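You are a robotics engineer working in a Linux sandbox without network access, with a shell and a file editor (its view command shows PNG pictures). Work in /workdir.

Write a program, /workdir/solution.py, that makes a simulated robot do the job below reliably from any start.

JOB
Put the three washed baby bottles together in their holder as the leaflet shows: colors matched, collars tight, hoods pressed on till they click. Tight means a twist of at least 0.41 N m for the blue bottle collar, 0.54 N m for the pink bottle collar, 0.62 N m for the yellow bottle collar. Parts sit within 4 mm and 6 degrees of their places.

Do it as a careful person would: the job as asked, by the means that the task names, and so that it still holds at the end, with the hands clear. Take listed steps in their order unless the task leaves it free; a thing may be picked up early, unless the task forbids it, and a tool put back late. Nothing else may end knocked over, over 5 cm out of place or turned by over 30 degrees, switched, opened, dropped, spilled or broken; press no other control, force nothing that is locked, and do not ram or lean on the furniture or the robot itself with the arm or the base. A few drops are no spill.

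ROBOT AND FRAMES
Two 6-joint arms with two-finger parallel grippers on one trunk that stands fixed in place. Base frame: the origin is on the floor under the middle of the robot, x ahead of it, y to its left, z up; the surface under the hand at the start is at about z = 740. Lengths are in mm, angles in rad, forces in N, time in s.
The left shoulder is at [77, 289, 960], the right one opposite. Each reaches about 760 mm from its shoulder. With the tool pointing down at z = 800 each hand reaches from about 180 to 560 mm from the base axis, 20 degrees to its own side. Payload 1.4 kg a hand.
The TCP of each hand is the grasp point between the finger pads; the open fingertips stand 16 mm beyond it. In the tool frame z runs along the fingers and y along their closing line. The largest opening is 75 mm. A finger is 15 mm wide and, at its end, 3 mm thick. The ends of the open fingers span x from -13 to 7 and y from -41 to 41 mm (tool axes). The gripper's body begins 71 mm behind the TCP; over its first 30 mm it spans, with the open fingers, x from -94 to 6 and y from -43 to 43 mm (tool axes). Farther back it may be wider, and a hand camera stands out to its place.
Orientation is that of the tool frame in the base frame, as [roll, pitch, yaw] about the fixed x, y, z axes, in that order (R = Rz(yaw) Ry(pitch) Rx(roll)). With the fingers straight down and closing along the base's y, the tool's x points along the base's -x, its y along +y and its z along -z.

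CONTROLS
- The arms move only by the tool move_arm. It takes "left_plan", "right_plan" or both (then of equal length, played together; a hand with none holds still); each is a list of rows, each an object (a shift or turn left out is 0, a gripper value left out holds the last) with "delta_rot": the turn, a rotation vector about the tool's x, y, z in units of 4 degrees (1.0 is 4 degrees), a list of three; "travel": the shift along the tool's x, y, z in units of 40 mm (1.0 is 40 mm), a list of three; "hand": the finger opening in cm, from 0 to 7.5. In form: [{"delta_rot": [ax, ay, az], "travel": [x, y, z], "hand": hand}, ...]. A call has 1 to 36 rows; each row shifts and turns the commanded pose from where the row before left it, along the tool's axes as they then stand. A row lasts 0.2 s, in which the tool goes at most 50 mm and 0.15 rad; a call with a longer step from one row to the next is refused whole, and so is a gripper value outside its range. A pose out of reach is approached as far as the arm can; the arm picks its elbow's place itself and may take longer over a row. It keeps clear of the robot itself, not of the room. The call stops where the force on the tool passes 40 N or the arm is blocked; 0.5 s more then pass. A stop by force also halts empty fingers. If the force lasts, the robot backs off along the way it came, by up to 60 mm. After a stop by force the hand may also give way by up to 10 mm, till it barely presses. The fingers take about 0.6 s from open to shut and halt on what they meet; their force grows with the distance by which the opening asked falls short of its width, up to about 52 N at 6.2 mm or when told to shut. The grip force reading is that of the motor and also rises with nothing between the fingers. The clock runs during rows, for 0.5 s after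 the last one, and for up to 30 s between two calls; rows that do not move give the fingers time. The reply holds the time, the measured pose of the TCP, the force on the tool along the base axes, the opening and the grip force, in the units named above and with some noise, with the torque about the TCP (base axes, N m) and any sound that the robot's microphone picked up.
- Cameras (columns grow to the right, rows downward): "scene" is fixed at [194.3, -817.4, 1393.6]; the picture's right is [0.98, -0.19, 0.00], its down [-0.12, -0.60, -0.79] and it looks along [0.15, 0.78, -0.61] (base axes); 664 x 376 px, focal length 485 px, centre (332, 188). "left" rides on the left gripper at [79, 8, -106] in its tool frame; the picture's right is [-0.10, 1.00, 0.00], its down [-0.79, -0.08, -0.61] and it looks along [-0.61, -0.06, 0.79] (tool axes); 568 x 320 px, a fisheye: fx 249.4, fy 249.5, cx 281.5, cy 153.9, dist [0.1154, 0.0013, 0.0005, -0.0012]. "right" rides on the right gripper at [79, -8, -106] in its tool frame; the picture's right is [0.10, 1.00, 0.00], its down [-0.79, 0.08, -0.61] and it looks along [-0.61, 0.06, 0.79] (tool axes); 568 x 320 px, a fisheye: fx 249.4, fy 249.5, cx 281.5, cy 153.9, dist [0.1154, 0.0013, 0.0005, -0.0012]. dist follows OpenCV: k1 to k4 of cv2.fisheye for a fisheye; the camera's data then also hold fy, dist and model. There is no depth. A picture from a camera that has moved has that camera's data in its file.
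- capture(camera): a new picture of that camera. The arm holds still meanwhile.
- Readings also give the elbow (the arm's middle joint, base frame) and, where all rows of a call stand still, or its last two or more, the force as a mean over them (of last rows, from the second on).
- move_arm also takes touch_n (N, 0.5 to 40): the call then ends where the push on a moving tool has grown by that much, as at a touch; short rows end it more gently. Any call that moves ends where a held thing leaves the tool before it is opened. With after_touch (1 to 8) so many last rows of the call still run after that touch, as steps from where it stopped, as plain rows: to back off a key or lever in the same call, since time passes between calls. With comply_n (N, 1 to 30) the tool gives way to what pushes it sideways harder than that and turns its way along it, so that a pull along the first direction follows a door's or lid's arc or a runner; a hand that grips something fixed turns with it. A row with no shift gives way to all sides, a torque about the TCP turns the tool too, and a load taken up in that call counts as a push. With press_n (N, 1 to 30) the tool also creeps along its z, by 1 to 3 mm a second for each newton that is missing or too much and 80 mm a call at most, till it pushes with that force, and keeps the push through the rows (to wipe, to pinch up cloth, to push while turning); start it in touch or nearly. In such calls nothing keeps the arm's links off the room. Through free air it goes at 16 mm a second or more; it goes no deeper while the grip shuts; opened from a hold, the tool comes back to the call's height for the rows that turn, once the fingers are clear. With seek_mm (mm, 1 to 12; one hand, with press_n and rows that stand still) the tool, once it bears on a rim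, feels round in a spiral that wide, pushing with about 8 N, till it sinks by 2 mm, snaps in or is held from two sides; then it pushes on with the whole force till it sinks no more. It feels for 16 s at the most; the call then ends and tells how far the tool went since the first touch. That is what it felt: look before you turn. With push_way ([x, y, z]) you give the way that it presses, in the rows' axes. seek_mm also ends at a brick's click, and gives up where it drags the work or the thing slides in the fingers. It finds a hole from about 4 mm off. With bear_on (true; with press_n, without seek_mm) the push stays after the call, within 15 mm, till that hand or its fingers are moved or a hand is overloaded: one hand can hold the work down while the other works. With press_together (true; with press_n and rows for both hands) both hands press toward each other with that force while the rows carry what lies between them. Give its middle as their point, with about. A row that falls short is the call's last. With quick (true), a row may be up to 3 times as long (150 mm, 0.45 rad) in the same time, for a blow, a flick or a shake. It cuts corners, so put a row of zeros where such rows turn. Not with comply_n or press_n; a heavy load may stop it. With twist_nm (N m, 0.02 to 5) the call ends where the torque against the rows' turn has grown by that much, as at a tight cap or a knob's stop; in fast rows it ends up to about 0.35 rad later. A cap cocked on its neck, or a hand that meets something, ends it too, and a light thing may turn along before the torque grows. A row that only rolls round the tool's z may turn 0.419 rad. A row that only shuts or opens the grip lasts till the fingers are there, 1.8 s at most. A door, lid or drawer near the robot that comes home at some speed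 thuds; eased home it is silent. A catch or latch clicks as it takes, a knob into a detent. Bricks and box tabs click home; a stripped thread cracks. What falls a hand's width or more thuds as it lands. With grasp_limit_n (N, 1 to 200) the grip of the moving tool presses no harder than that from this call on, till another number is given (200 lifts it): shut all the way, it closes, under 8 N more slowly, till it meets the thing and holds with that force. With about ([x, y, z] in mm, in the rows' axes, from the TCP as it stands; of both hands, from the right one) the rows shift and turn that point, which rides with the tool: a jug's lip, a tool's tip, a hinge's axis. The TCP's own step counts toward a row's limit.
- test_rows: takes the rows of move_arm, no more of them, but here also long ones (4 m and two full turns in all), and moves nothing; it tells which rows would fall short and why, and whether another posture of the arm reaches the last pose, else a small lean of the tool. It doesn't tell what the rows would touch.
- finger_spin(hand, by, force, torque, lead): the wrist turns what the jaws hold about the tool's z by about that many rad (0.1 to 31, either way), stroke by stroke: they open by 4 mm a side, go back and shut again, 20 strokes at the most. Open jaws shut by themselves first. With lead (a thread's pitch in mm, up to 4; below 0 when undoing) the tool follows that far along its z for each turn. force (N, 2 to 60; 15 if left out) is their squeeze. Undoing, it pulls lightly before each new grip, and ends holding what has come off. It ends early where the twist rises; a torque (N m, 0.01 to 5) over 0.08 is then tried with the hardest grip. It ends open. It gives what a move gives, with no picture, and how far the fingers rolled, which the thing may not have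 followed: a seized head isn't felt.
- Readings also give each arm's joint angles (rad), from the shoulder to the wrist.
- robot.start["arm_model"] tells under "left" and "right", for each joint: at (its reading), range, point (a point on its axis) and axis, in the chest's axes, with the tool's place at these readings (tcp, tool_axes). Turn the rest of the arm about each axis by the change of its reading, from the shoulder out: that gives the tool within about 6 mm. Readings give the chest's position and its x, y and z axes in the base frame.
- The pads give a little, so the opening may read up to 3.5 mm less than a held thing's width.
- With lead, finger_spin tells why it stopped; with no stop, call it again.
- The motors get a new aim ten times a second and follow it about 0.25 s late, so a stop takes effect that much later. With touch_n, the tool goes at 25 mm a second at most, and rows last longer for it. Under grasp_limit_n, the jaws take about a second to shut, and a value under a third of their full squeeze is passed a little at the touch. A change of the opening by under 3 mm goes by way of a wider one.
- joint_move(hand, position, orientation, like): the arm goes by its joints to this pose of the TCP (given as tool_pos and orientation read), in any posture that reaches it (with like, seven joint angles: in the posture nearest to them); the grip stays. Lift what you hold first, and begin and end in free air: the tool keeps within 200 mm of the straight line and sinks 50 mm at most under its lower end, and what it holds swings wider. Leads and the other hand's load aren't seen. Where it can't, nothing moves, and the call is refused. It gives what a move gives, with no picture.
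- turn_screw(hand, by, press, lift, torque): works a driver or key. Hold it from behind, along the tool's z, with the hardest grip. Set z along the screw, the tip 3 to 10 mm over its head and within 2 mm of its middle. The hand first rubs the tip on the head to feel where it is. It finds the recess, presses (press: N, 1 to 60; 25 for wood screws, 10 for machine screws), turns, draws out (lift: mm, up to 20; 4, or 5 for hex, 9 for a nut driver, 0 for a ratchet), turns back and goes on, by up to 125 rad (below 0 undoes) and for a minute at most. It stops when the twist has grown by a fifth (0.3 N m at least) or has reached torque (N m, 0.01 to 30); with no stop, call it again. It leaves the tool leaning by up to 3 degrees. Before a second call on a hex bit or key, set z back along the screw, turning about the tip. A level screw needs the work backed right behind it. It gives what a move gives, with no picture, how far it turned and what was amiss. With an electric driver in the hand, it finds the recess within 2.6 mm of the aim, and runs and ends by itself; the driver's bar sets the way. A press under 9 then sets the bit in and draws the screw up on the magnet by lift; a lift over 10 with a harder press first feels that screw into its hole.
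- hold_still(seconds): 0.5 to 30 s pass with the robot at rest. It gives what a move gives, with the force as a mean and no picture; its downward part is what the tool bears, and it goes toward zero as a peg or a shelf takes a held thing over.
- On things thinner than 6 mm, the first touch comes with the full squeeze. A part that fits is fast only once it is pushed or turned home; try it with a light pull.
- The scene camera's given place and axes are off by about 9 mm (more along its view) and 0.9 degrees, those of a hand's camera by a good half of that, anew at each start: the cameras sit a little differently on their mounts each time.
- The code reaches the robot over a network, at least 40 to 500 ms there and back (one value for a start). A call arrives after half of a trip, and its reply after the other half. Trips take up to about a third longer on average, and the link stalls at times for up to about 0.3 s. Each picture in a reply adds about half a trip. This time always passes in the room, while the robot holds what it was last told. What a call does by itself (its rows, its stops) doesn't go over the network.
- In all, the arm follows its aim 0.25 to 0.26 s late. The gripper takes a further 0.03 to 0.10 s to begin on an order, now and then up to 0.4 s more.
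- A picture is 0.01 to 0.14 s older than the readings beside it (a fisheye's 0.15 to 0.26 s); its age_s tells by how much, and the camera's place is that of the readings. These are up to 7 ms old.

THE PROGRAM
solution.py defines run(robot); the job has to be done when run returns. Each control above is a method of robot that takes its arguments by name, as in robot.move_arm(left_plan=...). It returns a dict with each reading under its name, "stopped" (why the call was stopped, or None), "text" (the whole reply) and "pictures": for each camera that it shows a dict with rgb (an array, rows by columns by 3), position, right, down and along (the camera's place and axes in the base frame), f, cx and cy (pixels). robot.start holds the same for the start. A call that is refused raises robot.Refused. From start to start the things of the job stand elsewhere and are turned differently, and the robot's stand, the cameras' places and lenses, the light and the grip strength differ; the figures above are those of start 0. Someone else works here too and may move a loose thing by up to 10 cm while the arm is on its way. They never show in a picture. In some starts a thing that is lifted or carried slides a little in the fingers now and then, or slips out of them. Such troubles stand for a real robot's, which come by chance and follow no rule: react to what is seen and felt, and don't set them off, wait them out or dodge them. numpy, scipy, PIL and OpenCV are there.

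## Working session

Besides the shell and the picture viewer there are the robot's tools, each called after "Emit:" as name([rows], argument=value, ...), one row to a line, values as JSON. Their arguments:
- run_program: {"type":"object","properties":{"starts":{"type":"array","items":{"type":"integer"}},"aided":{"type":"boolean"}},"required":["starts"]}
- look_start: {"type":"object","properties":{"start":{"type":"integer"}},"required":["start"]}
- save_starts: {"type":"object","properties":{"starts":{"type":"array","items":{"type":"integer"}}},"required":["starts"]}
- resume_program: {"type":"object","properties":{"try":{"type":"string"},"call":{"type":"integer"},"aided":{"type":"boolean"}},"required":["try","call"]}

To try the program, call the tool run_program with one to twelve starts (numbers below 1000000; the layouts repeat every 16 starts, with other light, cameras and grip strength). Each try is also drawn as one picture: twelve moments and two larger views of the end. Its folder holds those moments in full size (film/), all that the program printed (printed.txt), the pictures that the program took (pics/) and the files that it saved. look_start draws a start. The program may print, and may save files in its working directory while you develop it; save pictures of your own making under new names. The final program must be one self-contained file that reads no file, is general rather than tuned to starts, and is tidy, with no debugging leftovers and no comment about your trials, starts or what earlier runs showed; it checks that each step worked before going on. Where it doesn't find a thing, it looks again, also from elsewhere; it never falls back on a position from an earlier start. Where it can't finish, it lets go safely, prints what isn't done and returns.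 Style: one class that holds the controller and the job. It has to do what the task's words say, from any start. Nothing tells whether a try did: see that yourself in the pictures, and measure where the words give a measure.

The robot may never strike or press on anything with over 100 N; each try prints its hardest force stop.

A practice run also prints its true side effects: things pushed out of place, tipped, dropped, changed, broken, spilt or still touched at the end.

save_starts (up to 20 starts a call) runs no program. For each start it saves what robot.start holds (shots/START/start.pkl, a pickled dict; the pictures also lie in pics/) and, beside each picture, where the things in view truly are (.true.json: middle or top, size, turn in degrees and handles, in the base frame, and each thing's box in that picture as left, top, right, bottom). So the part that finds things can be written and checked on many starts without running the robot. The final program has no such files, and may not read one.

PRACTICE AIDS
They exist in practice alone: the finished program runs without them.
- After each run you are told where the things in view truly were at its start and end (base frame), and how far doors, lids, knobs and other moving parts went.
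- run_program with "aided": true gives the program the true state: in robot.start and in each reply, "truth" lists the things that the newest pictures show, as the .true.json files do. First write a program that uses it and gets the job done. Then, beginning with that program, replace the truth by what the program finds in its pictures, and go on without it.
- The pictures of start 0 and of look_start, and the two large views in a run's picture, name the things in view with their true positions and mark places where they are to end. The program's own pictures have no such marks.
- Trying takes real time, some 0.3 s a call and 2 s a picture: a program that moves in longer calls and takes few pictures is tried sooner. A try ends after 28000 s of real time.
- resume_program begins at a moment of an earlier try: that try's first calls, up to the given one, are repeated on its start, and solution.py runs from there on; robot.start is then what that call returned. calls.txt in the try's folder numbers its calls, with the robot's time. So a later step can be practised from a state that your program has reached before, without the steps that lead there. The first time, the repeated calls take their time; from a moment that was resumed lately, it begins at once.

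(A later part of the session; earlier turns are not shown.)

```bash
cd /workdir; cat src/d_pictures.py src/e_parts.py
```

```text
    # ---------------------------------------------------------------- pictures

    @staticmethod
    def read_camera(picture):
        u, _, vt = np.linalg.svd(np.transpose([picture["right"], picture["down"], picture["along"]]))
        return frame(u @ vt, picture["position"])

    def look(self, arm, unsteady=1):
        """A new picture from the hand's camera, with the postures of both arms; a hand in touch is less steady."""
        picture = self.listen(self.robot.capture(camera=arm.name))["pictures"][arm.name]
        arm.jitter = next(self.jitters)
        self.forget(arm.jitter, unsteady * JITTER)
        postures = {hand: self.posture(each) for hand, each in self.arms.items()}
        postures[arm.name] = self.posture(arm, self.joints(arm, self.read_camera(picture) @ inv(arm.mount)))
        image = np.ascontiguousarray(picture["rgb"], np.float32) / 255
        return SimpleNamespace(
            postures=postures, posture=postures[arm.name], image=image, grain=self.grain(image),
            openings={hand: float(self.read(each, "gripper_width")) for hand, each in self.arms.items()},
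            focal=np.array([picture["f"], picture["fy"]]), centre=np.array([picture["cx"], picture["cy"]]),
            bend=np.r_[picture["dist"][::-1], 1])

    @staticmethod
    def grain(image):
        """The edges' direction at each pixel, as cosine and sine of twice its angle; 0 where there is none."""
        tone = cv2.GaussianBlur(np.sqrt(image), (0, 0), 0.7) @ OPPONENTS
        dx, dy = (cv2.Sobel(tone, -1, *order, scale=1 / 8) for order in ((1, 0), (0, 1)))
        xx, yy, xy = (cv2.GaussianBlur(each.sum(2), (0, 0), 0.7) for each in (dx * dx, dy * dy, dx * dy))
        return np.dstack([xx - yy, 2 * xy]) / (xx + yy + np.float32(0.012 ** 2))[..., None]

    def camera(self, view):
        return self.true_camera(view.posture)[0]

    @staticmethod
    def project(view, camera, points):
        local = (points - camera[:3, 3]) @ camera[:3, :3]
        radius = np.hypot(local[..., 0], local[..., 1]) + 1e-9
        angle = np.minimum(np.arctan2(radius, local[..., 2]), 1.6)
        return view.centre + view.focal * local[..., :2] * (angle * np.polyval(view.bend, angle ** 2) / radius)[..., None]

    @staticmethod
    def rays(view, pixels):
        """Directions of pixels in the camera's frame."""
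        flat = (pixels - view.centre) / view.focal
        angles = np.linspace(0, 1.5, 400)
        angle = np.interp(norm(flat, axis=-1), angles * np.polyval(view.bend, angles ** 2), angles)[..., None]
        return np.concatenate([unit(flat) * np.sin(angle), np.cos(angle)], -1)

    @staticmethod
    def sample(image, pixels):
        pixels = np.asarray(pixels, np.float32)
        return cv2.remap(image, pixels[..., 0], pixels[..., 1], cv2.INTER_LINEAR, borderMode=cv2.BORDER_REPLICATE)

    @staticmethod
    def inside(view, pixels, border=4):
        return np.all((pixels > border) & (pixels < np.array(view.image.shape[1::-1]) - 1 - border), -1)

    def behind_hands(self, view, eye, points, margin=1.5):
        """Which points the fingers or the body of a hand hide from eye."""
        hidden = np.zeros(len(points), bool)
        for hand, posture in view.postures.items():
            to_tool = inv(self.true_tool(posture)[0])
            start, ends = apply(to_tool, eye), apply(to_tool, points)
            finger = FINGER_PLANES + np.outer(FINGER_PLANES[:, 1], [0, 0, 0, view.openings[hand] / 2])
            for planes in (finger, finger * [1, -1, 1, 1], BODY_PLANES):
                room = planes[:, 3] + margin * (planes[:, 1] ** 2 != 1) - planes[:, :3] @ start
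                rate = (ends - start) @ planes[:, :3].T
                crossing = room / np.where(rate == 0, 1e-9, rate)
                enter = np.where(rate < 0, crossing, 0).max(1, initial=0)
                hidden |= enter < np.where(rate >= 0, crossing, 1).min(1, initial=1)
        return hidden

    # ---------------------------------------------------------------- calibration

    @staticmethod
    def survey_pose(arm, x, y, z, heading, tilt, lean):
        return hand_pose([x, -arm.side * y, z], -arm.side * heading, tilt) @ frame(rot(arm.side * lean * EX), 0)

    def survey(self):
        """Pictures of the work place from all sides, each hand on its own half."""
        views = []
        for station in SURVEY:
            with suppress(Mishap):
                self.move_hands({hand: [self.survey_pose(arm, *station)] for hand, arm in self.arms.items()})
            views += [self.look(arm) for arm in self.arms.values()]
        return views

    def features(self, view):
        grey = np.uint8(255 * cv2.cvtColor(view.image, cv2.COLOR_RGB2GRAY))
        keys, marks = cv2.SIFT_create(1200, 3, 0.015, enable_precise_upscale=True).detectAndCompute(grey, None)
        rays, camera = self.rays(view, np.array([key.pt for key in keys])), self.camera(view)
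        free = ~self.behind_hands(view, camera[:3, 3], apply(camera, 500 * rays), margin=8)
        return rays[free], np.sqrt(marks / marks.sum(1, keepdims=True))[free]

    def calibrate(self, views):
        """Finds the arms' errors for which the rays to features seen in two pictures meet."""
        features, pairs = [self.features(view) for view in views], []
        for i, j in combinations(range(len(views)), 2):
            unlike = 1 - features[i][1] @ features[j][1].T
            best = unlike.argmin(1)
            first, second = np.partition(unlike, 1, 1)[:, :2].T
            good = (first < 0.55 * second) & (unlike.argmin(0)[best] == np.arange(len(best)))
            if good.sum() >= 12:
                pairs.append((i, j, features[i][0][good], features[j][0][best[good]]))
        prior_mean, prior = self.mean.copy(), inv(self.cov)
        for scale in np.r_[np.geomspace(0.06, 0.002, 14), [0.002] * 6]:
            cameras, slopes = zip(*(self.true_camera(view.posture) for view in views))
            weight, pull = np.zeros((6 * len(views),) * 2), np.zeros(6 * len(views))
            for i, j, u, v in pairs:
                u, v = u @ cameras[i][:3, :3].T, v @ cameras[j][:3, :3].T
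                span = cameras[j][:3, 3] - cameras[i][:3, 3]
                normal, by_u, by_v = np.cross(u, v), np.cross(v, span), np.cross(span, u)
                size = np.sqrt((by_u ** 2 + by_v ** 2).sum(1))[:, None]
                miss = normal @ span / size[:, 0]
                by_span = normal / size - np.outer(miss, span) / (span @ span)
                slope = np.hstack([-by_span, np.cross(u, by_u) / size, by_span, np.cross(v, by_v) / size])
                trust = slope.T / (scale * (1 + (miss / scale) ** 2)) ** 2 / (1 + len(miss) / 150)
                index = np.r_[6 * i:6 * i + 6, 6 * j:6 * j + 6]
                weight[np.ix_(index, index)] += trust @ slope
                pull[index] -= trust @ miss
            slopes = np.vstack(slopes)
            self.cov = inv(prior + slopes.T @ weight @ slopes)
            self.mean = self.mean + self.cov @ (slopes.T @ pull + prior @ (prior_mean - self.mean))

    # ---------------------------------------------------------------- parts

    @staticmethod
    def make_shape(kind):
        table = np.array(PROFILES[kind], float)
        corners = table[:, :2]
        sides = np.roll(corners, -1, 0) - corners
        normals = unit(sides[:, ::-1] * [1, -1])
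        solid = np.zeros((480, 160), np.uint8)
        cv2.fillPoly(solid, [np.int32((corners + [0, 1]) * 64)], 1, shift=4)
        return SimpleNamespace(
            corners=corners, sides=sides, normals=normals, lined=table[:, 2] > 0, solid=solid.astype(bool),
            convex=(np.roll(normals, 1, 0) * sides).sum(1) < 0, radius=corners[:, 0].max(), height=corners[:, 1].max())

    def add_part(self, kind, colour, pose, spread, parent=None):
        """A part whose pose is given in its parent's frame: another part, an arm's tool, or the table's."""
        part = Thing(kind=kind, colour=colour, shape=self.shapes.get(kind), parent=parent, local=pose,
                     unknowns=self.add_unknowns(np.zeros(6), spread), place=None, seated=False, tried=Counter(),
                     turned=0.0, tight=False, clicked=False, slot=0.0)
        (self.parts if part.shape else self.stands).append(part)
        return part

    def locate(self, thing, view=None):
        """The pose of a part or a tool, and how its shift and turn depend on the unknowns."""
        if thing is None:
            return np.eye(4), np.zeros((6, len(self.mean)))
        if hasattr(thing, "mount"):
            return self.true_tool(view.postures[thing.name] if view else self.posture(thing))
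        base, slope = self.locate(thing.parent, view)
        pose = base @ displaced(thing.local, self.mean[thing.unknowns])
        slope = carry(pose[:3, 3] - base[:3, 3]) @ slope
        slope[:, thing.unknowns] += both(base[:3, :3])
        return pose, slope

    def pose(self, thing, view=None):
        return self.locate(thing, view)[0]

    def attach(self, part, parent):
        """Lets the part ride with another parent from where it is now."""
        (pose, slope), (base, base_slope) = self.locate(part), self.locate(parent)
        slope = both(base[:3, :3].T) @ (slope - carry(pose[:3, 3] - base[:3, 3]) @ base_slope)
        shared = slope @ self.cov
        shared[:, part.unknowns] = shared @ slope.T
        self.cov[part.unknowns], self.cov[:, part.unknowns] = shared, shared.T
        self.mean[part.unknowns] = 0
        part.parent, part.local = parent, inv(base) @ pose

    def loosen(self, part, spread):
        """Allows for a shift and turn of the part, along its parent's axes, that nothing has measured."""
        self.cov[part.unknowns, part.unknowns] += np.square(spread)

    def put(self, part, parent, pose, spread):
        """Forgets what was known of the part's pose."""
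        part.parent, part.local = parent, pose
        self.forget(part.unknowns, spread)

    def local(self, part):
        return displaced(part.local, self.mean[part.unknowns])

    def pin(self, part, foot, axis, spread):
        """Learns that the part has this foot and axis in its parent's frame."""
        slope, now = np.zeros((6, len(self.mean))), self.local(part)
        slope[:, part.unknowns] = np.eye(6)
        self.learn(slope, np.r_[foot - now[:3, 3], leaning(now[:3, 2], axis)], np.diag(np.square(spread)))

    def chain_of(self, part):
        """The part and the things on the table that carry it."""
        return [part] + (self.chain_of(part.parent) if hasattr(part.parent, "kind") else [])

    def disturb(self, part, size):
        """Allows for the part, and what carries it, having been pushed by about size."""
        for each in self.chain_of(part):
            if each.parent is None:
                self.loosen(each, size * np.array([1, 1, 0, 0, 0, 0 if each.shape else 0.008]))
            elif hasattr(each.parent, "mount"):
                self.loosen(each, size * np.array([1, 0, 1, 0, 0.02, 0]))
            elif each.kind != "cup":
                self.loosen(each, min(size, 1) * np.array([0.4, 0.4, 0.2, 0.004, 0.004, 0]))

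    # ---------------------------------------------------------------- outlines

    @staticmethod
    def behind_solid(shape, eye, points):
        """Which points a round solid hides from eye, all in the solid's frame."""
        ways = unit(eye - points)
        nearest = ((EZ * shape.height / 2 - points) * ways).sum(1)
        size = np.hypot(shape.radius, shape.height / 2)
        along = np.maximum(nearest - size, 0)[:, None] + np.r_[0.7:8:0.7, 8:2 * size:2]
        probes = points[:, None] + ways[:, None] * along[..., None]
        rows = np.clip(probes[..., 2] * 4 + 4.5, 0, 479).astype(int)
        return shape.solid[rows, np.minimum(np.hypot(probes[..., 0], probes[..., 1]) * 4 + 0.5, 159).astype(int)].any(1)

    def outline(self, shape, eye, spacing):
        """Points of the edges that a round solid shows to eye, and their directions, in its own frame."""
        (radii, heights), (outward, upward) = shape.corners.T, shape.normals.T
        distance, rise = np.hypot(eye[0], eye[1]), upward * (eye[2] - heights) - outward * radii
        counts = (2 * np.pi * radii / spacing).astype(int)
        corner = np.repeat(np.arange(len(counts)), counts)
        around = np.concatenate([(np.arange(count) + 0.5) * 2 * np.pi / max(count, 1) for count in counts])
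        ahead, before = (outward[k] * distance * np.cos(around) + rise[k] > 0 for k in (corner, corner - 1))
        shown = (ahead ^ before) & shape.convex[corner] | ahead & before & shape.lined[corner]
        corner, around = corner[shown], around[shown]
        rows = [np.c_[shape.corners[corner], around, np.zeros((len(corner), 2)),
                      unit(shape.normals[corner] + shape.normals[corner - 1])]]
        for k in np.nonzero(outward * distance > abs(rise))[0]:
            cosine = -rise[k] / (outward[k] * distance)
            count = int(norm(shape.sides[k]) / spacing * np.sqrt(1 - cosine ** 2) + 0.7)
            rows += [np.r_[shape.corners[k] + shape.sides[k] * (i + 0.5) / count, way * np.arccos(cosine),
                           unit(shape.sides[k]), shape.normals[k]][None] for i in range(count) for way in (1, -1)]
        rows = np.vstack(rows)
        around = rows[:, 2] + np.arctan2(eye[1], eye[0])
        spokes = np.c_[np.cos(around), np.sin(around), 0 * around]
        points, ways, normals = (spokes * rows[:, [k]] + EZ * rows[:, [k + 1]] for k in (0, 3, 5))
        ways += np.cross(EZ, spokes) * (norm(ways, axis=1, keepdims=True) == 0)
        seen = ~self.behind_solid(shape, eye, points + 0.35 * normals)
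        return points[seen], ways[seen]

    def in_sight(self, view, camera, points, ignore=()):
        """Which points lie in the picture with no hand and no other part before them."""
        eye = camera[:3, 3]
        seen = self.inside(view, self.project(view, camera, points)) & ~self.behind_hands(view, eye, points)
        middle = points.mean(0)
        size = norm(points - middle, axis=1).max()
        for part in self.parts:
            if seen.any() and part not in ignore:
                pose = self.pose(part, view)
                centre = apply(pose, EZ * part.shape.height / 2) - eye
                nearest = np.clip(centre @ (middle - eye) / norm(middle - eye) ** 2, 0, 1) * (middle - eye)
                if norm(centre - nearest) < size + np.hypot(part.shape.radius, part.shape.height / 2):
                    to_part = inv(pose)
                    seen &= ~self.behind_solid(part.shape, apply(to_part, eye), apply(to_part, points))
        return seen

    def expected_edges(self, view, shape, pose, ignore):
        """The outline in the picture: pixels, their normals, and how they move with the part's shift and turn."""
        camera = self.camera(view)
        eye = apply(inv(pose), camera[:3, 3])
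        pixel = norm(eye - EZ * shape.height / 2) / view.focal[0]
        if not self.inside(view, self.project(view, camera, apply(pose, EZ * shape.height / 2)), -shape.height / pixel):
            return None
        points, ways = self.outline(shape, eye, max(2.0, 2.5 * pixel))
        points, ways = apply(pose, points), ways @ pose[:3, :3].T
        seen = self.in_sight(view, camera, points, ignore)
        if seen.sum() < 10:
            return None
        points, pixels = points[seen], self.project(view, camera, points[seen])
        by_shift = np.stack([self.project(view, camera, points + 0.1 * axis) - pixels for axis in np.eye(3)], -1) * 10
        normals = unit(np.einsum("nij,nj->ni", by_shift, ways[seen]))[:, ::-1] * [1, -1]
        across = np.einsum("ni,nij->nj", normals, by_shift)
        return SimpleNamespace(view=view, pixels=pixels, normals=normals, by_shift=by_shift, pixel=pixel,
                               slope=np.c_[across, np.cross(points - pose[:3, 3], across)], share=seen.mean())

    def find_edges(self, edges, reach):
        """Notes how far off, along each normal, the picture has an edge, and how clear it is."""
        steps = np.arange(-reach - 2, reach + 2.1, 0.5)
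        lines = edges.pixels[:, None] + edges.normals[:, None] * steps[:, None]
        sideways = (edges.normals[:, ::-1] * [1, -1])[:, None]
        colours = sum(self.sample(edges.view.image, lines + k * sideways) for k in (-1, 0, 1)) / 3
        change = norm(gaussian_filter1d(colours, 1.2, axis=1, order=1) @ OPPONENTS, axis=2)
        change /= np.sqrt(colours.mean((1, 2)) + 0.02)[:, None]
        peaks = np.zeros_like(change)
        peaks[:, 4:-4] = change[:, 4:-4] * (change[:, 4:-4] >= np.maximum(change[:, 3:-5], change[:, 5:-3]))
        best = np.clip((np.sqrt(peaks) * np.exp(-0.5 * (steps / reach) ** 2)).argmax(1), 1, len(steps) - 2)
        low, top, high = (change[np.arange(len(best)), best + k] for k in (-1, 0, 1))
        edges.offsets = steps[best] + 0.25 * (low - high) / np.minimum(low - 2 * top + high, -1e-6)
        edges.clarity = np.minimum(peaks[np.arange(len(best)), best] / 0.02, 1)

    def agreement(self, edges, shifts):
        """For each shift of the part, how many outline points lie on an edge of their direction."""
        x, y = edges.normals.T
        pixels = edges.pixels + (shifts @ edges.by_shift.reshape(-1, 3).T).reshape(len(shifts), -1, 2)
        return self.sample(edges.view.grain, pixels).reshape(len(shifts), -1) @ np.c_[x * x - y * y, 2 * x * y].ravel()

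    def fit(self, views, shape, pose, cov, ignore=()):
        """The shift and turn, likely under cov, that lays a part's outline on the pictures' edges."""
        def expect(twist):
            found = (self.expected_edges(view, shape, displaced(pose, twist), ignore) for view in views)
            return [edges for edges in found if edges]

        outlines = expect(np.zeros(6))
        if not outlines:
            return None
        variances, axes = np.linalg.eigh(cov[:3, :3])
        step = max(1.3 * np.median([edges.pixel for edges in outlines]), np.prod(np.sqrt(variances)) ** (1 / 3) / 3)
        counts = np.minimum(2.5 * np.sqrt(variances) // step, 12)
        grid = np.array(list(product(*(np.arange(-count, count + 1) for count in counts)))) * step
        score = sum(self.agreement(edges, grid @ axes.T) for edges in outlines)
        score = score / sum(len(edges.pixels) for edges in outlines) - 0.008 * (grid ** 2 / variances).sum(1)
        twist = cov[:, :3] @ inv(cov[:3, :3]) @ axes @ grid[score.argmax()]
        for reach in (4, 3, 2):
            outlines = expect(twist)
            if not outlines:
                return None
            for edges in outlines:
                self.find_edges(edges, reach)
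                edges.offsets += edges.slope @ twist
            for _ in range(5):
                for edges in outlines:
                    edges.miss = edges.offsets - edges.slope @ twist
                    edges.trust = edges.clarity / (1 + (edges.miss * 4 / reach) ** 2) / (0.6 + len(edges.miss) / 100)
                twist = np.linalg.solve(inv(cov) + sum(e.slope.T * e.trust @ e.slope for e in outlines),
                                        sum(e.slope.T @ (e.trust * e.offsets) for e in outlines))
        for edges in outlines:
            edges.match = self.agreement(edges, np.zeros((1, 3)))[0] / len(edges.pixels)
        match = np.average([edges.match for edges in outlines], weights=[len(edges.pixels) for edges in outlines])
        return SimpleNamespace(twist=twist, pose=displaced(pose, twist), outlines=outlines, match=match)

    def relative(self, view, part):
        """The part's pose, and how it depends on the unknowns as seen from the view's camera."""
        (pose, slope), (camera, camera_slope) = self.locate(part, view), self.true_camera(view.posture)
        return pose, slope - carry(pose[:3, 3] - camera[:3, 3]) @ camera_slope, pose[:3, 3] - camera[:3, 3]

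    def sight(self, view, part):
        """Looks for the part near its expected place and learns from it.

        Gives how well its outline matched, 1 being usual, or None if it is out of sight."""
        pose, slope, ray = self.relative(view, part)
        cov, usual = slope @ self.cov @ slope.T, USUAL_MATCH[part.kind]
        found = self.fit([view], part.shape, pose, cov + np.diag(np.square([1, 1, 1, 0.006, 0.006, 0.006])), [part])
        if not found or len(found.outlines[0].pixels) < 25 or found.outlines[0].share < 0.15:
            return None
        if found.match < 0.7 * usual:
            slack = [5, 5, 5, 0.08, 0.08, 0.08] if self.carrier(part) else [5, 5, 1.5, 0.01, 0.01, 0.01]
            other = self.fit([view], part.shape, pose, cov + np.diag(np.square(slack)), [part])
            if other and other.match > max(0.75 * usual, found.match + 0.25 * usual):
                found = other
        if found.match > 0.55 * usual:
            edges = found.outlines[0]
            root = np.linalg.cholesky(edges.slope.T * edges.trust @ edges.slope + 1e-6 * np.eye(6)).T
            blur = np.diag(np.square([0.1 + 0.15 * edges.pixel] * 3 + [0.01] * 3))
            blur[:3, :3] += np.outer(ray, ray) * (0.005 + 0.2 * edges.pixel / part.shape.radius) ** 2
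            centred = root @ carry(-pose[:3, 2] * part.shape.height / 2)
            surprise = np.linalg.solve(root.T, edges.slope.T @ (edges.trust * edges.offsets))
            noise = np.eye(6) + centred @ blur @ centred.T
            if surprise @ inv(root @ cov @ root.T + noise) @ surprise > 20:
                size, jitter = max(1, norm(found.twist[:3])), view.posture.jitter
                self.disturb(part, size)
                self.cov[jitter, jitter] += np.square(min(size, 3) / 600 * np.array([1, 1, 1, 2, 2, 0]))
            self.learn(root @ slope, surprise, noise)
        return found.match / usual

    def carrier(self, part):
        """The arm that carries the part, or None."""
        return self.chain_of(part)[-1].parent
```

```bash
cd /workdir; cat src/f_search.py src/g_plan.py
```

```text
    # ---------------------------------------------------------------- finding things

    def unmasked(self, view):
        """A picture that is 1 where no hand is in the way."""
        if not hasattr(view, "mask"):
            height, width = view.image.shape[:2]
            pixels = np.stack(np.meshgrid(np.arange(2, width, 4), np.arange(2, height, 4)), -1)
            camera = self.camera(view)
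            points = apply(camera, 300 * self.rays(view, pixels.reshape(-1, 2)))
            free = ~self.behind_hands(view, camera[:3, 3], points, margin=4).reshape(pixels.shape[:2])
            view.mask = cv2.resize(np.float32(free), (width, height))
            view.mask[[0, -1]] = view.mask[:, [0, -1]] = 0
        return view.mask

    def balance(self, views):
        """Notes each camera's colour cast, taking the brightest things that it saw for white."""
        for arm in self.arms.values():
            pixels = np.vstack([view.image[::3, ::3].reshape(-1, 3) for view in views if view.posture.arm is arm])
            pixels = pixels[pixels.max(1) < 0.97]
            bright = pixels[pixels.min(1) > np.percentile(pixels.min(1), 92)]
            arm.white = np.median(bright / bright.mean(1, keepdims=True), 0)

    @staticmethod
    def likeness(view, kind, colour):
        """From 0 to 1, how much each pixel has the part's colour; glare shifts and pales a colour."""
        hue, saturation, value = cv2.split(cv2.cvtColor(view.image / view.posture.arm.white, cv2.COLOR_RGB2HSV))
        glare = 1 + np.clip(20 * view.image.max(2) - 18.5, 0, 1.5)
        off = ((hue - HUES[colour][0] + 180) % 360 - 180) / HUES[colour][1] / glare
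        least, usual = SATURATION[kind]
        return (np.exp(-np.square(off * off)) * np.clip((saturation * glare - least) / (usual - least), 0, 1)
                * np.clip(value / 0.08 - 0.75, 0, 1))

    @staticmethod
    def floor_grid(area, step):
        x, y = np.meshgrid(*(np.arange(low, high, step) for low, high in area.T), indexing="ij")
        return np.dstack([x, y, np.full_like(x, TABLE)])

    @staticmethod
    def peaks(score, count, apart):
        """Indices of the highest local peaks of a map."""
        tops = np.argwhere(score >= cv2.dilate(np.float32(score), np.ones((apart, apart), np.uint8)) - 1e-7)
        return [tuple(top) for top in tops[np.argsort(-score[tuple(tops.T)])[:count]]]

    def colour_votes(self, views, kind, colour, feet):
        """For a grid of places of an upright part, the share of the pictures that show its colours there."""
        votes, voters = np.zeros((2, len(SPOTS[kind]), *feet.shape[:2]))
        for view in views:
            camera = self.camera(view)
            toward = camera[:3, 3] - feet
            level, nearness = unit(toward * [1, 1, 0]), np.minimum(1, (350 / norm(toward, axis=2)) ** 2)
            like = self.likeness(view, kind, colour)
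            for k, (radius, height, coloured) in enumerate(SPOTS[kind]):
                pixels = self.project(view, camera, feet + radius * level + height * EZ)
                weight = self.sample(self.unmasked(view), pixels) * nearness
                votes[k] += weight * abs(1 - coloured - self.sample(like, pixels))
                voters[k] += weight
        shares = votes / (voters + 0.3)
        coloured = np.array(SPOTS[kind])[:, 2] > 0
        return np.float32(shares[coloured].mean(0) * np.minimum(1, 2 * shares[~coloured].min(0, initial=1)))

    def best_views(self, views, point, count=5):
        def merit(view):
            camera = self.camera(view)
            pixels = self.project(view, camera, point + 15 * np.vstack([np.eye(3), -np.eye(3)]))
            return self.sample(self.unmasked(view), pixels[None]).mean() ** 2 / norm(point - camera[:3, 3])
        return sorted(views, key=merit, reverse=True)[:count]

    def crowded(self, kind, pose):
        """Whether a known part already fills this place."""
        shape = self.shapes[kind]
        middle = apply(pose, EZ * shape.height / 2)
        return any(norm((apply(self.pose(part), EZ * part.shape.height / 2) - middle)[:2])
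                   < 0.7 * (shape.radius + part.shape.radius)
                   for part in self.parts if not self.carrier(part))

    def search(self, views, kind, colour, area):
        """Fits of upright parts of this kind and colour in the pictures, each with a merit of up to about 1."""
        feet = self.floor_grid(area, 4.0) + STAND.get(kind, 0) * EZ
        votes = self.colour_votes(views, kind, colour, feet)
        score = cv2.GaussianBlur(votes, (0, 0), 1.5) - cv2.GaussianBlur(votes, (0, 0), 8)
        found, tried = [], 0
        for top in self.peaks(score, 20, 13):
            pose = frame(np.eye(3), feet[top])
            if score[top] < 0.08 or tried > 2 + 2 * self.wanted[kind, colour] or self.crowded(kind, pose):
                continue
            tried += 1
            spread = [6, 6, 1.5 if self.parts else 5, 0.003, 0.003, 0.003]
            fit = self.fit(self.best_views(views, apply(pose, EZ * SPOTS[kind][0][1])), self.shapes[kind], pose,
                           np.diag(np.square(spread)))
            if fit:
                fit.kind, fit.colour = kind, colour
                fit.votes = self.colour_votes(views, kind, colour, fit.pose[None, None, :3, 3])[0, 0]
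                fit.merit = fit.match / USUAL_MATCH[kind] * min(1, fit.votes / 0.45) ** 0.5
                found.append(fit)
        return found

    def rim_votes(self, views, feet):
        """For a grid of places 2 mm apart, how clearly the pictures show a cup's rim round each."""
        rims = feet + (self.shapes["cup"].height - 1) * EZ
        grain, voters = np.zeros((*rims.shape[:2], 2)), np.full(rims.shape[:2], 0.5)
        for view in views:
            camera = self.camera(view)
            pixels = self.project(view, camera, rims)
            weight = self.sample(self.unmasked(view), pixels) * np.minimum(
                1, (300 / norm(rims - camera[:3, 3], axis=2)) ** 3)
            grain += weight[..., None] * self.grain(self.sample(view.image, pixels))
            voters += weight
        across, down = np.meshgrid(*[np.arange(-36, 37, 2.0)] * 2)
        ring = (abs(np.hypot(across, down) - 29) < 3) * (across + 1j * down) ** 2 / (across ** 2 + down ** 2 + 1e-9)
        return sum(cv2.filter2D(np.float32(grain[..., k] / voters), -1, part / abs(ring).sum())
                   for k, part in enumerate((ring.real, ring.imag)))

    def search_holder(self, views, area):
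        """The pose of the holder, found as three cups or their bottles in a row, its x to the left; or None."""
        feet, rest = self.floor_grid(area, 2.0), HEIGHTS["bottle"][2]
        rims, maps, marks = self.rim_votes(views, feet), [], []
        for colour, way in zip(COLOURS, (1, 0, -1)):
            filled = self.cups and self.on(self.cups[colour], "bottle")
            maps.append(cv2.GaussianBlur(self.colour_votes(views, "bottle", colour, feet + rest * EZ), (0, 0), 3) / 2
                        if filled else rims)
            marks.append(("bottle" if filled else "cup", np.array([way * CUP_PITCH, 0, rest if filled else 0])))
        headings = np.arange(0, np.pi, 0.025)
        rows = np.array([sum(
            cv2.warpAffine(votes, np.c_[np.eye(2), -foot[0] / 2 * np.array([np.sin(heading), np.cos(heading)])],
                           votes.shape[::-1]) for votes, (_, foot) in zip(maps, marks)) for heading in headings])
        top = self.peaks(rows.max(0), 1, 3)[0]
        pose = frame(rot(headings[rows[:, top[0], top[1]].argmax()] * EZ), feet[top])
        fits = [self.fit(self.best_views(views, apply(pose, foot + 30 * EZ)), self.shapes[kind],
                         pose @ frame(np.eye(3), foot), np.diag(np.square([4, 4, 1, 0.003, 0.003, 0.003])),
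                         self.riders(self.holder) if self.holder else ()) for kind, foot in marks]
        return pose if np.median([fit.match if fit else 0 for fit in fits]) > 0.4 else None

    def adopt(self, fit):
        """Takes a part that a search has found into the filter."""
        pose = frame(np.eye(3), [*fit.pose[:2, 3], TABLE + STAND.get(fit.kind, 0)])
        spread = [3, 3, 0.3, 0.002, 0.002, 0.002]
        stack = next((each for each in self.lost if (each[0].kind, each[0].colour) == (fit.kind, fit.colour)), None)
        if stack:
            self.lost.remove(stack)
            self.parts += stack
            self.put(stack[0], None, pose, spread)
        part = stack[0] if stack else self.add_part(fit.kind, fit.colour, pose, spread)
        self.wanted -= Counter([(fit.kind, fit.colour)])
        for edges in fit.outlines:
            self.sight(edges.view, part)

    def pick_out(self, views, area, least, colours=HUES):
        """Adopts the best fits of the parts still wanted; one far from the other parts counts for less."""
        fits = [fit for kind, colour in self.wanted if colour in colours
                for fit in self.search(views, kind, colour, area)]
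        for fit in fits:
            away = min((norm((self.pose(part) - fit.pose)[:2, 3]) for part in self.parts), default=0)
            fit.merit -= np.interp(away, [130, 230], [0, 0.2])
        for fit in sorted(fits, key=lambda fit: -fit.merit):
            if fit.merit > least and self.wanted[fit.kind, fit.colour] and not self.crowded(fit.kind, fit.pose):
                self.adopt(fit)

    def adopt_holder(self, views, pose):
        spread = [4, 4, 0.3, 0.002, 0.002, 0.04]
        if self.holder:
            self.put(self.holder, None, pose, spread)
        else:
            self.holder = self.add_part("holder", None, pose, spread)
            self.cups = {colour: self.add_part("cup", colour, frame(np.eye(3), way * CUP_PITCH * EX),
                                               [0.05] * 3 + [1e-4] * 3, self.holder)
                         for colour, way in zip(COLOURS, (1, 0, -1))}
        self.holder.seated = True
        for cup in self.cups.values():
            self.confirm(views, self.on(cup, "bottle") or cup)

    def adopt_rack(self):
        """The rack stands under the vents that were found at its height."""
        vents = [part for part in self.parts if part.kind == "vent" and part.parent is None]
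        if not vents or self.wanted["vent", "green"]:
            return
        feet = np.array([self.pose(vent)[:2, 3] for vent in vents])
        along = self.pose(self.rack)[:2, 0] if self.rack else np.array([1.0, 0])
        if len(vents) > 1:
            line = np.linalg.svd(feet - feet.mean(0))[2][0]
            along = line * np.copysign(1, line @ along)
        middle = feet.mean(0) - along * np.mean([vent.slot for vent in vents])
        pose, spread = frame(rot(np.arctan2(along[1], along[0]) * EZ), [*middle, TABLE]), [0.01] * 3 + [1e-4] * 3
        self.rack = self.rack or self.add_part("rack", None, pose, spread)
        self.put(self.rack, None, pose, spread)
        for vent in vents:
            self.attach(vent, self.rack)
            vent.slot = vent.local[0, 3]

    def confirm(self, views, part):
        """Learns from the best pictures of a part; False if they show that it is not there."""
        middle = apply(self.pose(part), EZ * part.shape.height / 2)
        matches = [self.sight(view, part) for view in self.best_views(views, middle)]
        return np.median([match for match in matches if match is not None] or [1]) > 0.55

    def identify(self, views, area=WORK_AREA, least=0.7):
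        """Adopts what the pictures show of the things that are wanted, the surest first."""
        self.pick_out(views, area, 0.85, ("blue", "pink", "green"))
        for merit in sorted({0.85, 0.7, least}, reverse=True):
            self.pick_out(views, area, merit)
        if not (self.holder and self.holder.seated):
            pose = self.search_holder(views, area)
            if pose is not None:
                self.adopt_holder(views, pose)
        self.adopt_rack()

    # ---------------------------------------------------------------- planning

    def riders(self, thing):
        """The thing and all parts that it carries."""
        return [thing] + [rider for part in self.parts if part.parent is thing for rider in self.riders(part)]

    def obstacles(self, ignore=()):
        """Rounded blocks on the table, as rows of x, y, heading, half length, half width, rounding and top."""
        carried = [part for arm in self.arms.values() for part in self.riders(arm)]
        rows = []
        for part in self.parts + self.stands:
            pose = self.pose(part)
            if part in ignore or part in carried:
                continue
            if part.shape:
                half = pose[:3, 2] * part.shape.height / 2
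                middle, sideways = pose[:3, 3] + half, norm(pose[:2, 2])
                rows.append([*middle[:2], np.arctan2(half[1], half[0]), norm(half[:2]), 0, part.shape.radius,
                             middle[2] + abs(half[2]) + part.shape.radius * sideways])
            else:
                length, width, height = BLOCKS[part.kind]
                rows.append([*pose[:2, 3], np.arctan2(pose[1, 0], pose[0, 0]), length, width, 0, TABLE + height])
        return np.array(rows + self.surroundings + ROBOT_STAND)

    def note_surroundings(self):
        """The free table lies among the parts; the neighbours' work stands on either side of them."""
        feet = np.float32([self.pose(part)[:2, 3] for part in self.parts])
        self.ground = cv2.convexHull(feet)
        self.surroundings = [[500, y, 0, 500, 300, 0, 830] for y in (feet[:, 1].max() + 380, feet[:, 1].min() - 380)]

    def balls(self, arm, opening, load=True):
        """Balls, in the tool's frame, that fill the hand, and what it carries."""
        finger = FINGER_BALLS + [0, opening / 2, 0, 0]
        balls = [finger, finger * [1, -1, 1, 1], BODY_BALLS]
        for part in self.riders(arm)[1:] if load else ():
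            rim = [(part.shape.radius * np.cos(angle), part.shape.radius * np.sin(angle), height)
                   for angle in np.arange(8) * np.pi / 4 for height in (0, part.shape.height)]
            balls.append(np.c_[apply(inv(self.tool(arm)) @ self.pose(part), rim), np.zeros(len(rim))])
        return np.vstack(balls)

    @staticmethod
    def gaps(pose, balls, obstacles):
        """For each ball and obstacle, the room between them sideways and upward."""
        points = apply(pose, balls[:, :3])
        x, y, heading, length, width, rounding, top = obstacles.T
        local = ((points[:, 0] + 1j * points[:, 1])[:, None] - x - 1j * y) * np.exp(-1j * heading)
        aside = np.hypot(np.maximum(abs(local.real) - length, 0), np.maximum(abs(local.imag) - width, 0))
        return aside - rounding - balls[:, 3:], points[:, 2:] - top - balls[:, 3:]

    @staticmethod
    def grasp_pose(kind, foot, heading, tilt):
        lowest, depth = GRASPS[kind][:2]
        pose = hand_pose(foot + EZ * (lowest + (14.5 - depth) * np.cos(tilt) + 4 * np.sin(tilt)), heading, tilt)
        return shifted(pose, -depth * pose[:3, 2])

    @staticmethod
    def bearing(arm, point):
        return np.arctan2(point[1] - arm.points[0, 1], point[0] - arm.points[0, 0])

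    def ease(self, arm, pose, balls, obstacles, rise):
        """Up to 1, how well the hand fits at pose and rise above it; below 0 it collides or cannot reach."""
        leeway = min(self.leeway(arm, pose), self.leeway(arm, raised(pose, rise)))
        if leeway < 0:
            return leeway - 1
        aside, above = self.gaps(pose, balls, obstacles)
        over_table = apply(pose, BODY_BALLS[-1, :3])[2] - BODY_BALLS[-1, 3] - TABLE
        return min(1, leeway / 0.1, np.maximum(aside - 1, 2.5 * above).min() / 18, (over_table + 7) / 18)

    def obstacles_to_come(self, ignore):
        """The obstacles as they will be with the bottles in the holder."""
        bottles = [[*self.pose(cup)[:2, 3], 0, 0, 0, 26, TABLE + 120] for cup in self.cups.values()]
        return np.vstack([self.obstacles(ignore), bottles])

    def approaches(self, kind, foot, rise, obstacles, rock=0.0):
        """For each hand and tilt, headings from which a part at foot might be held, and the ease of each."""
        def ease(heading):
            pose = self.grasp_pose(kind, foot, heading, tilt)
            poses = [pose] + [turned(pose, -rock * pose[:3, 1], foot)] * (rock > 0)
            return min(self.ease(arm, each, balls, obstacles, rise) for each in poses)

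        table = {}
        for (hand, arm), tilt in product(self.arms.items(), TILTS):
            balls, headings = self.balls(arm, GRASPS[kind][2], load=False), self.bearing(arm, foot) + SWINGS
            table[hand, tilt] = headings, np.array([ease(heading) for heading in headings])
        return table

    def best_approaches(self, *where):
        return {way: (ease[best], headings[best])
                for way, (headings, ease) in self.approaches(*where).items()
                for best in [(ease - 0.12 * abs(SWINGS)).argmax()]}

    def handle_of(self, part):
        """A bottle with its collar screwed on is held by the collar."""
        collar = self.on(part, "collar")
        return collar if collar and collar.turned else part

    def handle_height(self, part):
        return 0 if self.handle_of(part) is part else HEIGHTS["collar"][3]

    def ways_from(self, part, obstacles=None):
        """For each hand and tilt, the ease and heading for taking a part; a way that was tried counts for less."""
        handle = self.handle_of(part)
        ways = self.best_approaches(handle.kind, self.pose(handle)[:3, 3], self.rise_over(handle),
                                    self.obstacles(self.stack_of(part)) if obstacles is None else obstacles)
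        return {way: (ease - 0.15 * handle.tried[way], heading) for way, (ease, heading) in ways.items()}

    def ways_to(self, part, place):
        clear, _, rest, _ = HEIGHTS[part.kind]
        foot = apply(self.pose(place), (rest + self.handle_height(part)) * EZ)
        return self.best_approaches(self.handle_of(part).kind, foot, clear - rest + 15,
                                    self.obstacles(self.stack_of(place)), WAYS_IN[part.kind][0][2])

    def rise_over(self, part):
        """How far a hand must rise from gripping the part to be clear of its stack."""
        top = max(self.pose(each)[2, 3] + each.shape.height for each in self.stack_of(part))
        return top - self.pose(part)[2, 3] - GRASPS[part.kind][0] + 16

    def stack_of(self, part):
        """The parts that stand or lie on one axis with this one."""
        while getattr(part.parent, "shape", None):
            part = part.parent
        return self.riders(part)

    @staticmethod
    def route(sources, targets):
        """The best hand and tilt for both ends of a move."""
        def merit(way):
            eases = sources[way][0], targets[way][0]
            return min(eases) + 0.1 * sum(eases) - 0.3 * abs(way[1] - 0.5)
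        way = max(sources, key=merit)
        return SimpleNamespace(hand=way[0], tilt=way[1], take=sources[way][1], give=targets[way][1], merit=merit(way),
                               ease=min(sources[way][0], targets[way][0]))

    def within_reach(self, arm, pose):
        inward = unit((arm.points[0] - pose[:3, 3]) * [1, 1, 0])
        tries = (shifted(pose, inward * distance) for distance in range(0, 120, 4))
        return next((each for each in tries if self.leeway(arm, each) > 0.025), pose)

    def lifted(self, pose, balls, obstacles):
        """The pose raised until the balls are clear of all that stands below and close beside them."""
        aside, above = self.gaps(pose, balls, obstacles)
        return raised(pose, (14 - above[aside < 14]).max(initial=0))

    def way_over(self, arm, goal, opening):
        """Poses that lead the hand and its load up, round the arm's base over all things, and down to goal."""
        start, pivot = self.tool(arm), arm.points[0]
        obstacles, balls = self.obstacles(), self.balls(arm, opening)
        swing = self.bearing(arm, goal[:3, 3]) - self.bearing(arm, start[:3, 3])
        end, span = turned(goal, -swing * EZ, pivot), norm((goal - start)[:2, 3])
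        count = int(max(span / 28, (norm(rotvec(end[:3, :3] @ start[:3, :3].T)) + abs(swing)) / 0.1)) + 2
        path = [self.lifted(turned(blend(start, end, share), swing * share * EZ, pivot), balls, obstacles)
                for share in np.linspace(0, 1, count)]
        ends = [self.within_reach(arm, path[0]), self.within_reach(arm, path[-1])]
        if span > 60:
            path = [raised(pose, max(0, CRUISE - (apply(pose, balls[:, :3])[:, 2] - balls[:, 3]).min()))
                    for pose in path]
        heights = np.array([self.lifted(self.within_reach(arm, pose), balls, obstacles)[2, 3] for pose in path])
        heights = np.minimum(np.maximum.accumulate(heights), np.maximum.accumulate(heights[::-1])[::-1])
        path = [self.within_reach(arm, raised(pose, height - pose[2, 3])) for pose, height in zip(path, heights)]
        return [ends[0], *path, ends[1], goal]
```

```bash
cd /workdir; cat src/h_handle.py
```

```text
    # ---------------------------------------------------------------- handling

    def travel(self, arm, goal, opening=None):
        """Moves the hand over everything to goal."""
        arm.parked, arm.opening = False, opening or arm.opening
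        width = max(opening or 0, self.read(arm, "gripper_width"))
        self.move(arm, *self.way_over(arm, goal, width), opening=opening)

    def park(self, arm):
        if not arm.parked:
            self.travel(arm, hand_pose(np.array(PARKING) * [1, arm.side, 1], 0.3 * arm.side, 0.3))
            arm.parked = True

    def load(self, arm):
        return next((part for part in self.parts if part.parent is arm), None)

    def near(self, point, distance=110):
        return [part for part in self.parts if norm((self.pose(part)[:3, 3] - point)[:2]) < distance]

    def inspect(self, arm, needed, others=(), unsteady=2):
        """Takes a picture and learns from the parts in it; those needed must be where they are expected."""
        if arm.gripped and not self.holds(arm):
            raise Mishap(f"the {arm.gripped.kind} slipped from the fingers")
        view = self.look(arm, unsteady)
        for part in dict.fromkeys(each for each in others if each not in needed):
            self.sight(view, part)
        for part in needed:
            match = self.sight(view, part)
            if match is not None and match < 0.55:
                self.doubt = part
                raise Mishap(f"the {part.colour} {part.kind} is not where it was")

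    def holds(self, arm):
        return self.read(arm, "gripper_width") > GRASPS[arm.gripped.kind][3] - 4

    def close_on(self, arm, part):
        """Shuts the fingers on a part; if they catch its brim, once more a little higher."""
        width = self.grip(arm, 0)
        if width > GRASPS[part.kind][3] + 3.5:
            self.move(arm, raised(self.tool(arm), 3.5), step=6, opening=arm.opening)
            self.disturb(part, 1)
            width = self.grip(arm, 0)
        if abs(width - GRASPS[part.kind][3]) > 3.5:
            self.disturb(part, 3)
            raise Mishap(f"the fingers closed to {width:.0f} mm on the {part.kind}")
        arm.gripped = part

    def take_over(self, arm, part):
        """Notes that the hand carries the part, centred between its fingers."""
        self.disturb(part, 0.7)
        self.attach(part, arm)
        part.seated = False
        self.loosen(part, [1.2, 2, 1.2, 0.02, 0.02, 0.02])
        self.pin(part, part.local[:3, 3] * [1, 0, 1], unit(part.local[:3, 2] * [1, 0, 1]),
                 [99, 0.4, 99, 0.004, 9, 0.004])

    def reach_for(self, arm, part, heading, tilt, deeper=0.0):
        """Brings the open fingers round a standing part."""
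        def goal(rise=0.0):
            return raised(self.grasp_pose(part.kind, self.pose(part)[:3, 3], heading, tilt), rise - deeper)

        self.park(self.arms[OTHER[arm.name]])
        part.tried[arm.name, tilt] += 1
        rise, arm.tilt = self.rise_over(part) + deeper, tilt
        self.travel(arm, goal(rise), GRASPS[part.kind][2])
        self.inspect(arm, [part], self.near(self.pose(part)[:3, 3]))
        self.move(arm, goal(rise - 10), goal(), step=12)
        self.inspect(arm, [part])
        self.settle(arm, goal())

    def fetch(self, part, place, route):
        """Picks up a part that is meant for place."""
        arm, handle = self.arms[route.hand], self.handle_of(part)
        self.reach_for(arm, handle, route.take, route.tilt)
        self.pick_up(arm, part, place)

    def pick_up(self, arm, part, place):
        rise = 20 + (0 if part.parent is None else 50 if part.kind == "vent" else 25)
        self.close_on(arm, self.handle_of(part))
        self.take_over(arm, part)
        part.place = place
        self.inspect(arm, [part], unsteady=4)
        self.move(arm, self.within_reach(arm, raised(self.tool(arm), rise)), step=12)

    def holding_at(self, arm, target, heading):
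        """The hand's pose at which the part that it carries has the target's foot and axis."""
        held, pose = inv(self.tool(arm)) @ self.pose(self.load(arm)), hand_pose(0, heading, arm.tilt)
        axes = rot(leaning(pose[:3, :3] @ held[:3, 2], target[:3, 2])) @ pose[:3, :3]
        return frame(axes, target[:3, 3] - axes @ held[:3, 3])

    def height_in(self, part, place):
        return apply(inv(self.pose(place)), self.pose(part)[:3, 3])[2]

    def insert(self, arm, part, place, heading):
        """Lowers a carried part into or onto its place until it rests there; the hand keeps hold of it."""
        def goal(ahead, height, tilt, aside=(0, 0)):
            pose, axes = self.pose(place), rot(heading * EZ)
            foot = apply(pose, height * EZ) + axes @ [ahead + aside[0], aside[1], 0]
            return self.holding_at(arm, frame(rot(-tilt * axes[:, 1]) @ pose[:3, :3], foot), heading)

        def check(*needed, unsteady=2):
            self.inspect(arm, needed, self.near(self.pose(place)[:3, 3]) + self.riders(part), unsteady)

        (clear, most, _, _), (hover, *way_in) = HEIGHTS[part.kind], WAYS_IN[part.kind]
        self.travel(arm, goal(0, clear + 16, 0))
        check(part, place)
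        descent = [goal(-1, height, 0) for height in (clear + 6, hover[1] + 6) if hover[1] < clear]
        for aside in ((0, 0), (0, 0), (-1.5, 0), (0, 1.5), (0, -1.5), (1.5, 0)):
            self.move(arm, *descent, goal(*hover, aside), step=10, turn=0.08)
            check(part)
            self.move(arm, goal(*hover, aside), *(goal(*step, aside) for step in way_in), 3, 0, step=5, turn=0.08)
            self.disturb(place, 0.4)
            self.disturb(part, 0.3)
            if self.height_in(part, place) < most + 1:
                check(part, unsteady=4)
                if self.height_in(part, place) < most:
                    return
            self.disturb(place, 1)
            self.disturb(part, 1.2)
            descent = [goal(0, hover[1], 0)]
        raise Mishap(f"the {part.colour} {part.kind} does not go in")

    def press_home(self, arm, hood):
        clicks = self.clicks
        for force in (20, 30):
            self.move(arm, force, 0)
            hood.clicked = self.clicks > clicks
            if hood.clicked:
                return

    def withdraw(self, arm, part):
        """Lifts the open hand off a stack and looks at the part that it has left there."""
        top = max(self.pose(each)[2, 3] + each.shape.height for each in self.stack_of(part))
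        self.move(arm, self.within_reach(arm, raised(self.tool(arm), top + 25 - self.tool(arm)[2, 3])), step=15)
        self.inspect(arm, [part], self.stack_of(part))

    def is_in(self, part):
        """Whether a part has gone into or onto its place; vent and nipple have play until the collar is on."""
        local, play = self.local(part), 5.5 if part.kind in ("vent", "nipple") else 3.5
        return norm(local[:2, 3]) < play and local[2, 3] < HEIGHTS[part.kind][1] and norm(local[:2, 2]) < 0.09

    def sits_right(self, part):
        return self.is_in(part) and (part.kind != "hood" or part.clicked or self.local(part)[2, 3] < 108.6)

    def leave_in(self, arm, part, place):
        """Lets go of a part that rests in its place, a hood after pressing it home."""
        clicks = self.clicks
        if part.kind == "hood":
            self.press_home(arm, part)
        self.let_go(arm)
        height = HEIGHTS[part.kind][3 if part.clicked else 2]
        self.attach(part, place)
        self.loosen(part, [0.7, 0.7, 1.5, 0.02, 0.02, 0])
        self.disturb(place, 1.5 if part.kind == "hood" else 0.4)
        self.pin(part, height * EZ, EZ, [0.5 if part.kind == "bottle" else 1.5] * 2 + [1.5, 0.02, 0.02, 9])
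        self.withdraw(arm, part)
        part.clicked = part.kind == "hood" and (part.clicked or self.clicks > clicks)
        part.seated = self.sits_right(part)
        if not part.seated:
            self.doubt = part
            raise Mishap(f"the {part.colour} {part.kind} does not sit right")
        part.tried.clear()
        if part.kind != "collar":
            self.pin(part, HEIGHTS[part.kind][3] * EZ, EZ, [99, 99, 0.3, 0.008, 0.008, 9])

    def press_again(self, hood, route):
        arm, bottle = self.arms[route.hand], hood.parent
        self.reach_for(arm, hood, route.take, route.tilt)
        self.close_on(arm, hood)
        self.leave_in(arm, hood, bottle)

    def free_spot(self, part, sources, targets):
        """The route to a free place among the parts from which the part is easily taken on to targets."""
        grid, obstacles = self.floor_grid(WORK_AREA, 15.0).reshape(-1, 3), self.obstacles_to_come(self.riders(part))
        grid = grid[[cv2.pointPolygonTest(self.ground, tuple(point[:2]), False) > 0 for point in grid]]
        room = self.gaps(np.eye(4), np.c_[grid, 0 * grid[:, 0]], obstacles)[0].min(1)
        handle, routes = self.handle_of(part), []
        while room.max() > part.shape.radius + 15 and len(routes) < 8:
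            spot = grid[(np.minimum(room, 70) - 0.02 * norm(grid - TWIST_PLACE, axis=1)).argmax()]
            ways = self.best_approaches(handle.kind, spot + self.handle_height(part) * EZ, 45, obstacles)
            route, onward = self.route(sources, ways), self.route(ways, targets)
            route.spot, route.merit, route.ease = spot, min(route.merit, onward.merit), min(route.ease, onward.ease)
            routes.append(route)
            room = np.where(norm(grid - spot, axis=1) < 60, 0, room)
        if not routes:
            raise Unfinished(f"there is no free place for the {part.colour} {part.kind}")
        return max(routes, key=lambda route: route.merit)

    def set_down(self, arm, part, targets):
        """Stands a carried part on the table."""
        route = self.free_spot(part, {(arm.name, arm.tilt): (1, None)}, targets)
        spot = route.spot
        self.travel(arm, self.holding_at(arm, frame(np.eye(3), spot + 25 * EZ), route.give))
        self.inspect(arm, [part], self.near(spot, 160))
        self.move(arm, self.holding_at(arm, frame(np.eye(3), spot), route.give), 3, 0, step=6)
        self.let_go(arm)
        part.tried.clear()
        self.put(part, None, frame(np.eye(3), [*self.pose(part)[:2, 3], TABLE]), [2, 2, 0.3, 0.002, 0.002, 0.002])
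        self.withdraw(arm, part)

    def deliver(self, arm):
        """Takes the carried part to its place, or to the table if its turn has not come or this hand cannot."""
        part = self.load(arm)
        targets = self.ways_to(part, part.place)
        ease, heading = targets[arm.name, arm.tilt]
        if part.kind == "vent" or ease > 0 and (part.kind == "bottle") == (part.place.kind == "cup"):
            self.insert(arm, part, part.place, heading)
            self.leave_in(arm, part, part.place)
        else:
            self.set_down(arm, part, targets)

    # ---------------------------------------------------------------- collars

    def stroke_plan(self, collar):
        """The hand, tilt and falling run of headings for the longest stroke round a collar on its bottle."""
        options = []
        for (hand, tilt), (headings, ease) in self.approaches(
                "collar", self.pose(collar)[:3, 3] - 4 * EZ, 55, self.obstacles(self.stack_of(collar))).items():
            for first, last in combinations(range(len(headings)), 2):
                span, least = headings[last] - headings[first], ease[first:last + 1].min()
                if least > 0 and span < 1.7:
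                    merit = span * min(1, least / 0.6) - 0.5 * abs(tilt - 0.5) - 0.1 * abs(SWINGS[[first, last]].sum())
                    options.append((merit, self.arms[hand], tilt, headings[first:last + 1][::-1]))
        if not options:
            raise Unfinished(f"no hand can turn the {collar.colour} collar")
        return max(options, key=lambda option: option[0])[1:]

    def run_down(self, collar):
        """Screws a collar down in the holder, stroke by stroke, pushing so that the bottle stays.

        Gives the arm, whose open fingers are still round the collar."""
        arm, tilt, headings = self.stroke_plan(collar)
        span = headings[0] - headings[-1]
        self.reach_for(arm, collar, headings[0], tilt, deeper=2)
        for _ in range(int(22 / span)):
            if collar.turned > 8 and self.local(collar)[2, 3] < HEIGHTS["collar"][3] + 0.8:
                return arm
            self.close_on(arm, collar)
            start, foot = self.tool(arm), self.pose(collar)[:3, 3]
            self.move(arm, 12, *[turned(start, (heading - headings[0]) * EZ, foot) for heading in headings[1:]], 0,
                      step=20, turn=0.2)
            arm.gripped, collar.turned = None, collar.turned + span
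            self.disturb(collar, 0.8)
            self.loosen(collar, [0, 0, 0.6, 0, 0, 0])
            self.move(arm, *[self.grasp_pose("collar", foot - 2 * EZ, heading, tilt) for heading in headings[-2::-1]],
                      step=20, turn=0.2, opening=arm.opening)
            self.inspect(arm, [collar], self.stack_of(collar))
            self.settle(arm, self.grasp_pose("collar", self.pose(collar)[:3, 3] - 2 * EZ, headings[0], tilt))
        raise Mishap(f"the {collar.colour} collar does not run down its thread")

    def twist(self, bottle, upper, lower, angle):
        """Turns the collar's hand and the bottle's hand against each other; gives the twist between them."""
        aims = {}
        for arm, way in ((upper, -1), (lower, 1)):
            axis = arm.aim @ inv(self.tool(arm)) @ self.pose(bottle)
            aims[arm.name] = [turned(arm.aim, way * angle * share * axis[:3, 2], axis[:3, 3])
                              for share in (0.35, 0.7, 1, 1, 1)]
        self.send(aims)
        return (self.read(upper, "moment") - self.read(lower, "moment"))[2] / 2

    def twist_tight(self, collar, upper, lower, heading):
        """Grips the body of the bottle that the upper hand holds by its collar, and twists as far as the arms go."""
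        def grasp(back=0):
            return hand_pose(apply(self.pose(bottle), 40 * EZ), heading, 1.35) @ frame(np.eye(3), -back * EZ)

        bottle, steps = collar.parent, 0
        self.travel(lower, grasp(110), 75)
        try:
            for back in (45, 0):
                self.inspect(lower, [bottle])
                self.move(lower, grasp(back), step=15)
            self.inspect(lower, [bottle])
            self.settle(lower, grasp())
            self.close_on(lower, bottle)
            while not collar.tight and steps < 16:
                collar.tight, steps = self.twist(bottle, upper, lower, 0.04) > 2 * TIGHT[collar.colour], steps + 1
            while steps and self.twist(bottle, upper, lower, -0.04) > 0.25:
                steps -= 1
        finally:
            lower.gripped = None
            self.send({upper.name: [self.slack(upper)] * 3, lower.name: [self.slack(lower)] * 3 + [75]})
            self.move(lower, self.tool(lower) @ frame(np.eye(3), -110 * EZ), step=25)
            self.disturb(bottle, 1)

    def tighten(self, collar):
        """The bottle turns in its cup, so it is lifted out and the collar is twisted tight against the other hand."""
        upper, bottle = self.run_down(collar), collar.parent
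        lower, across = self.arms[OTHER[upper.name]], (1.6 if upper.name == "right" else -1.1)
        self.pick_up(upper, bottle, bottle.parent)
        for _ in range(8):
            self.travel(upper, self.holding_at(upper, frame(np.eye(3), TWIST_PLACE), across))
            self.inspect(upper, [bottle], self.riders(bottle))
            self.twist_tight(collar, upper, lower, -across)
            if collar.tight:
                return self.park(lower)
        raise Mishap(f"the {collar.colour} collar does not get tight")
```

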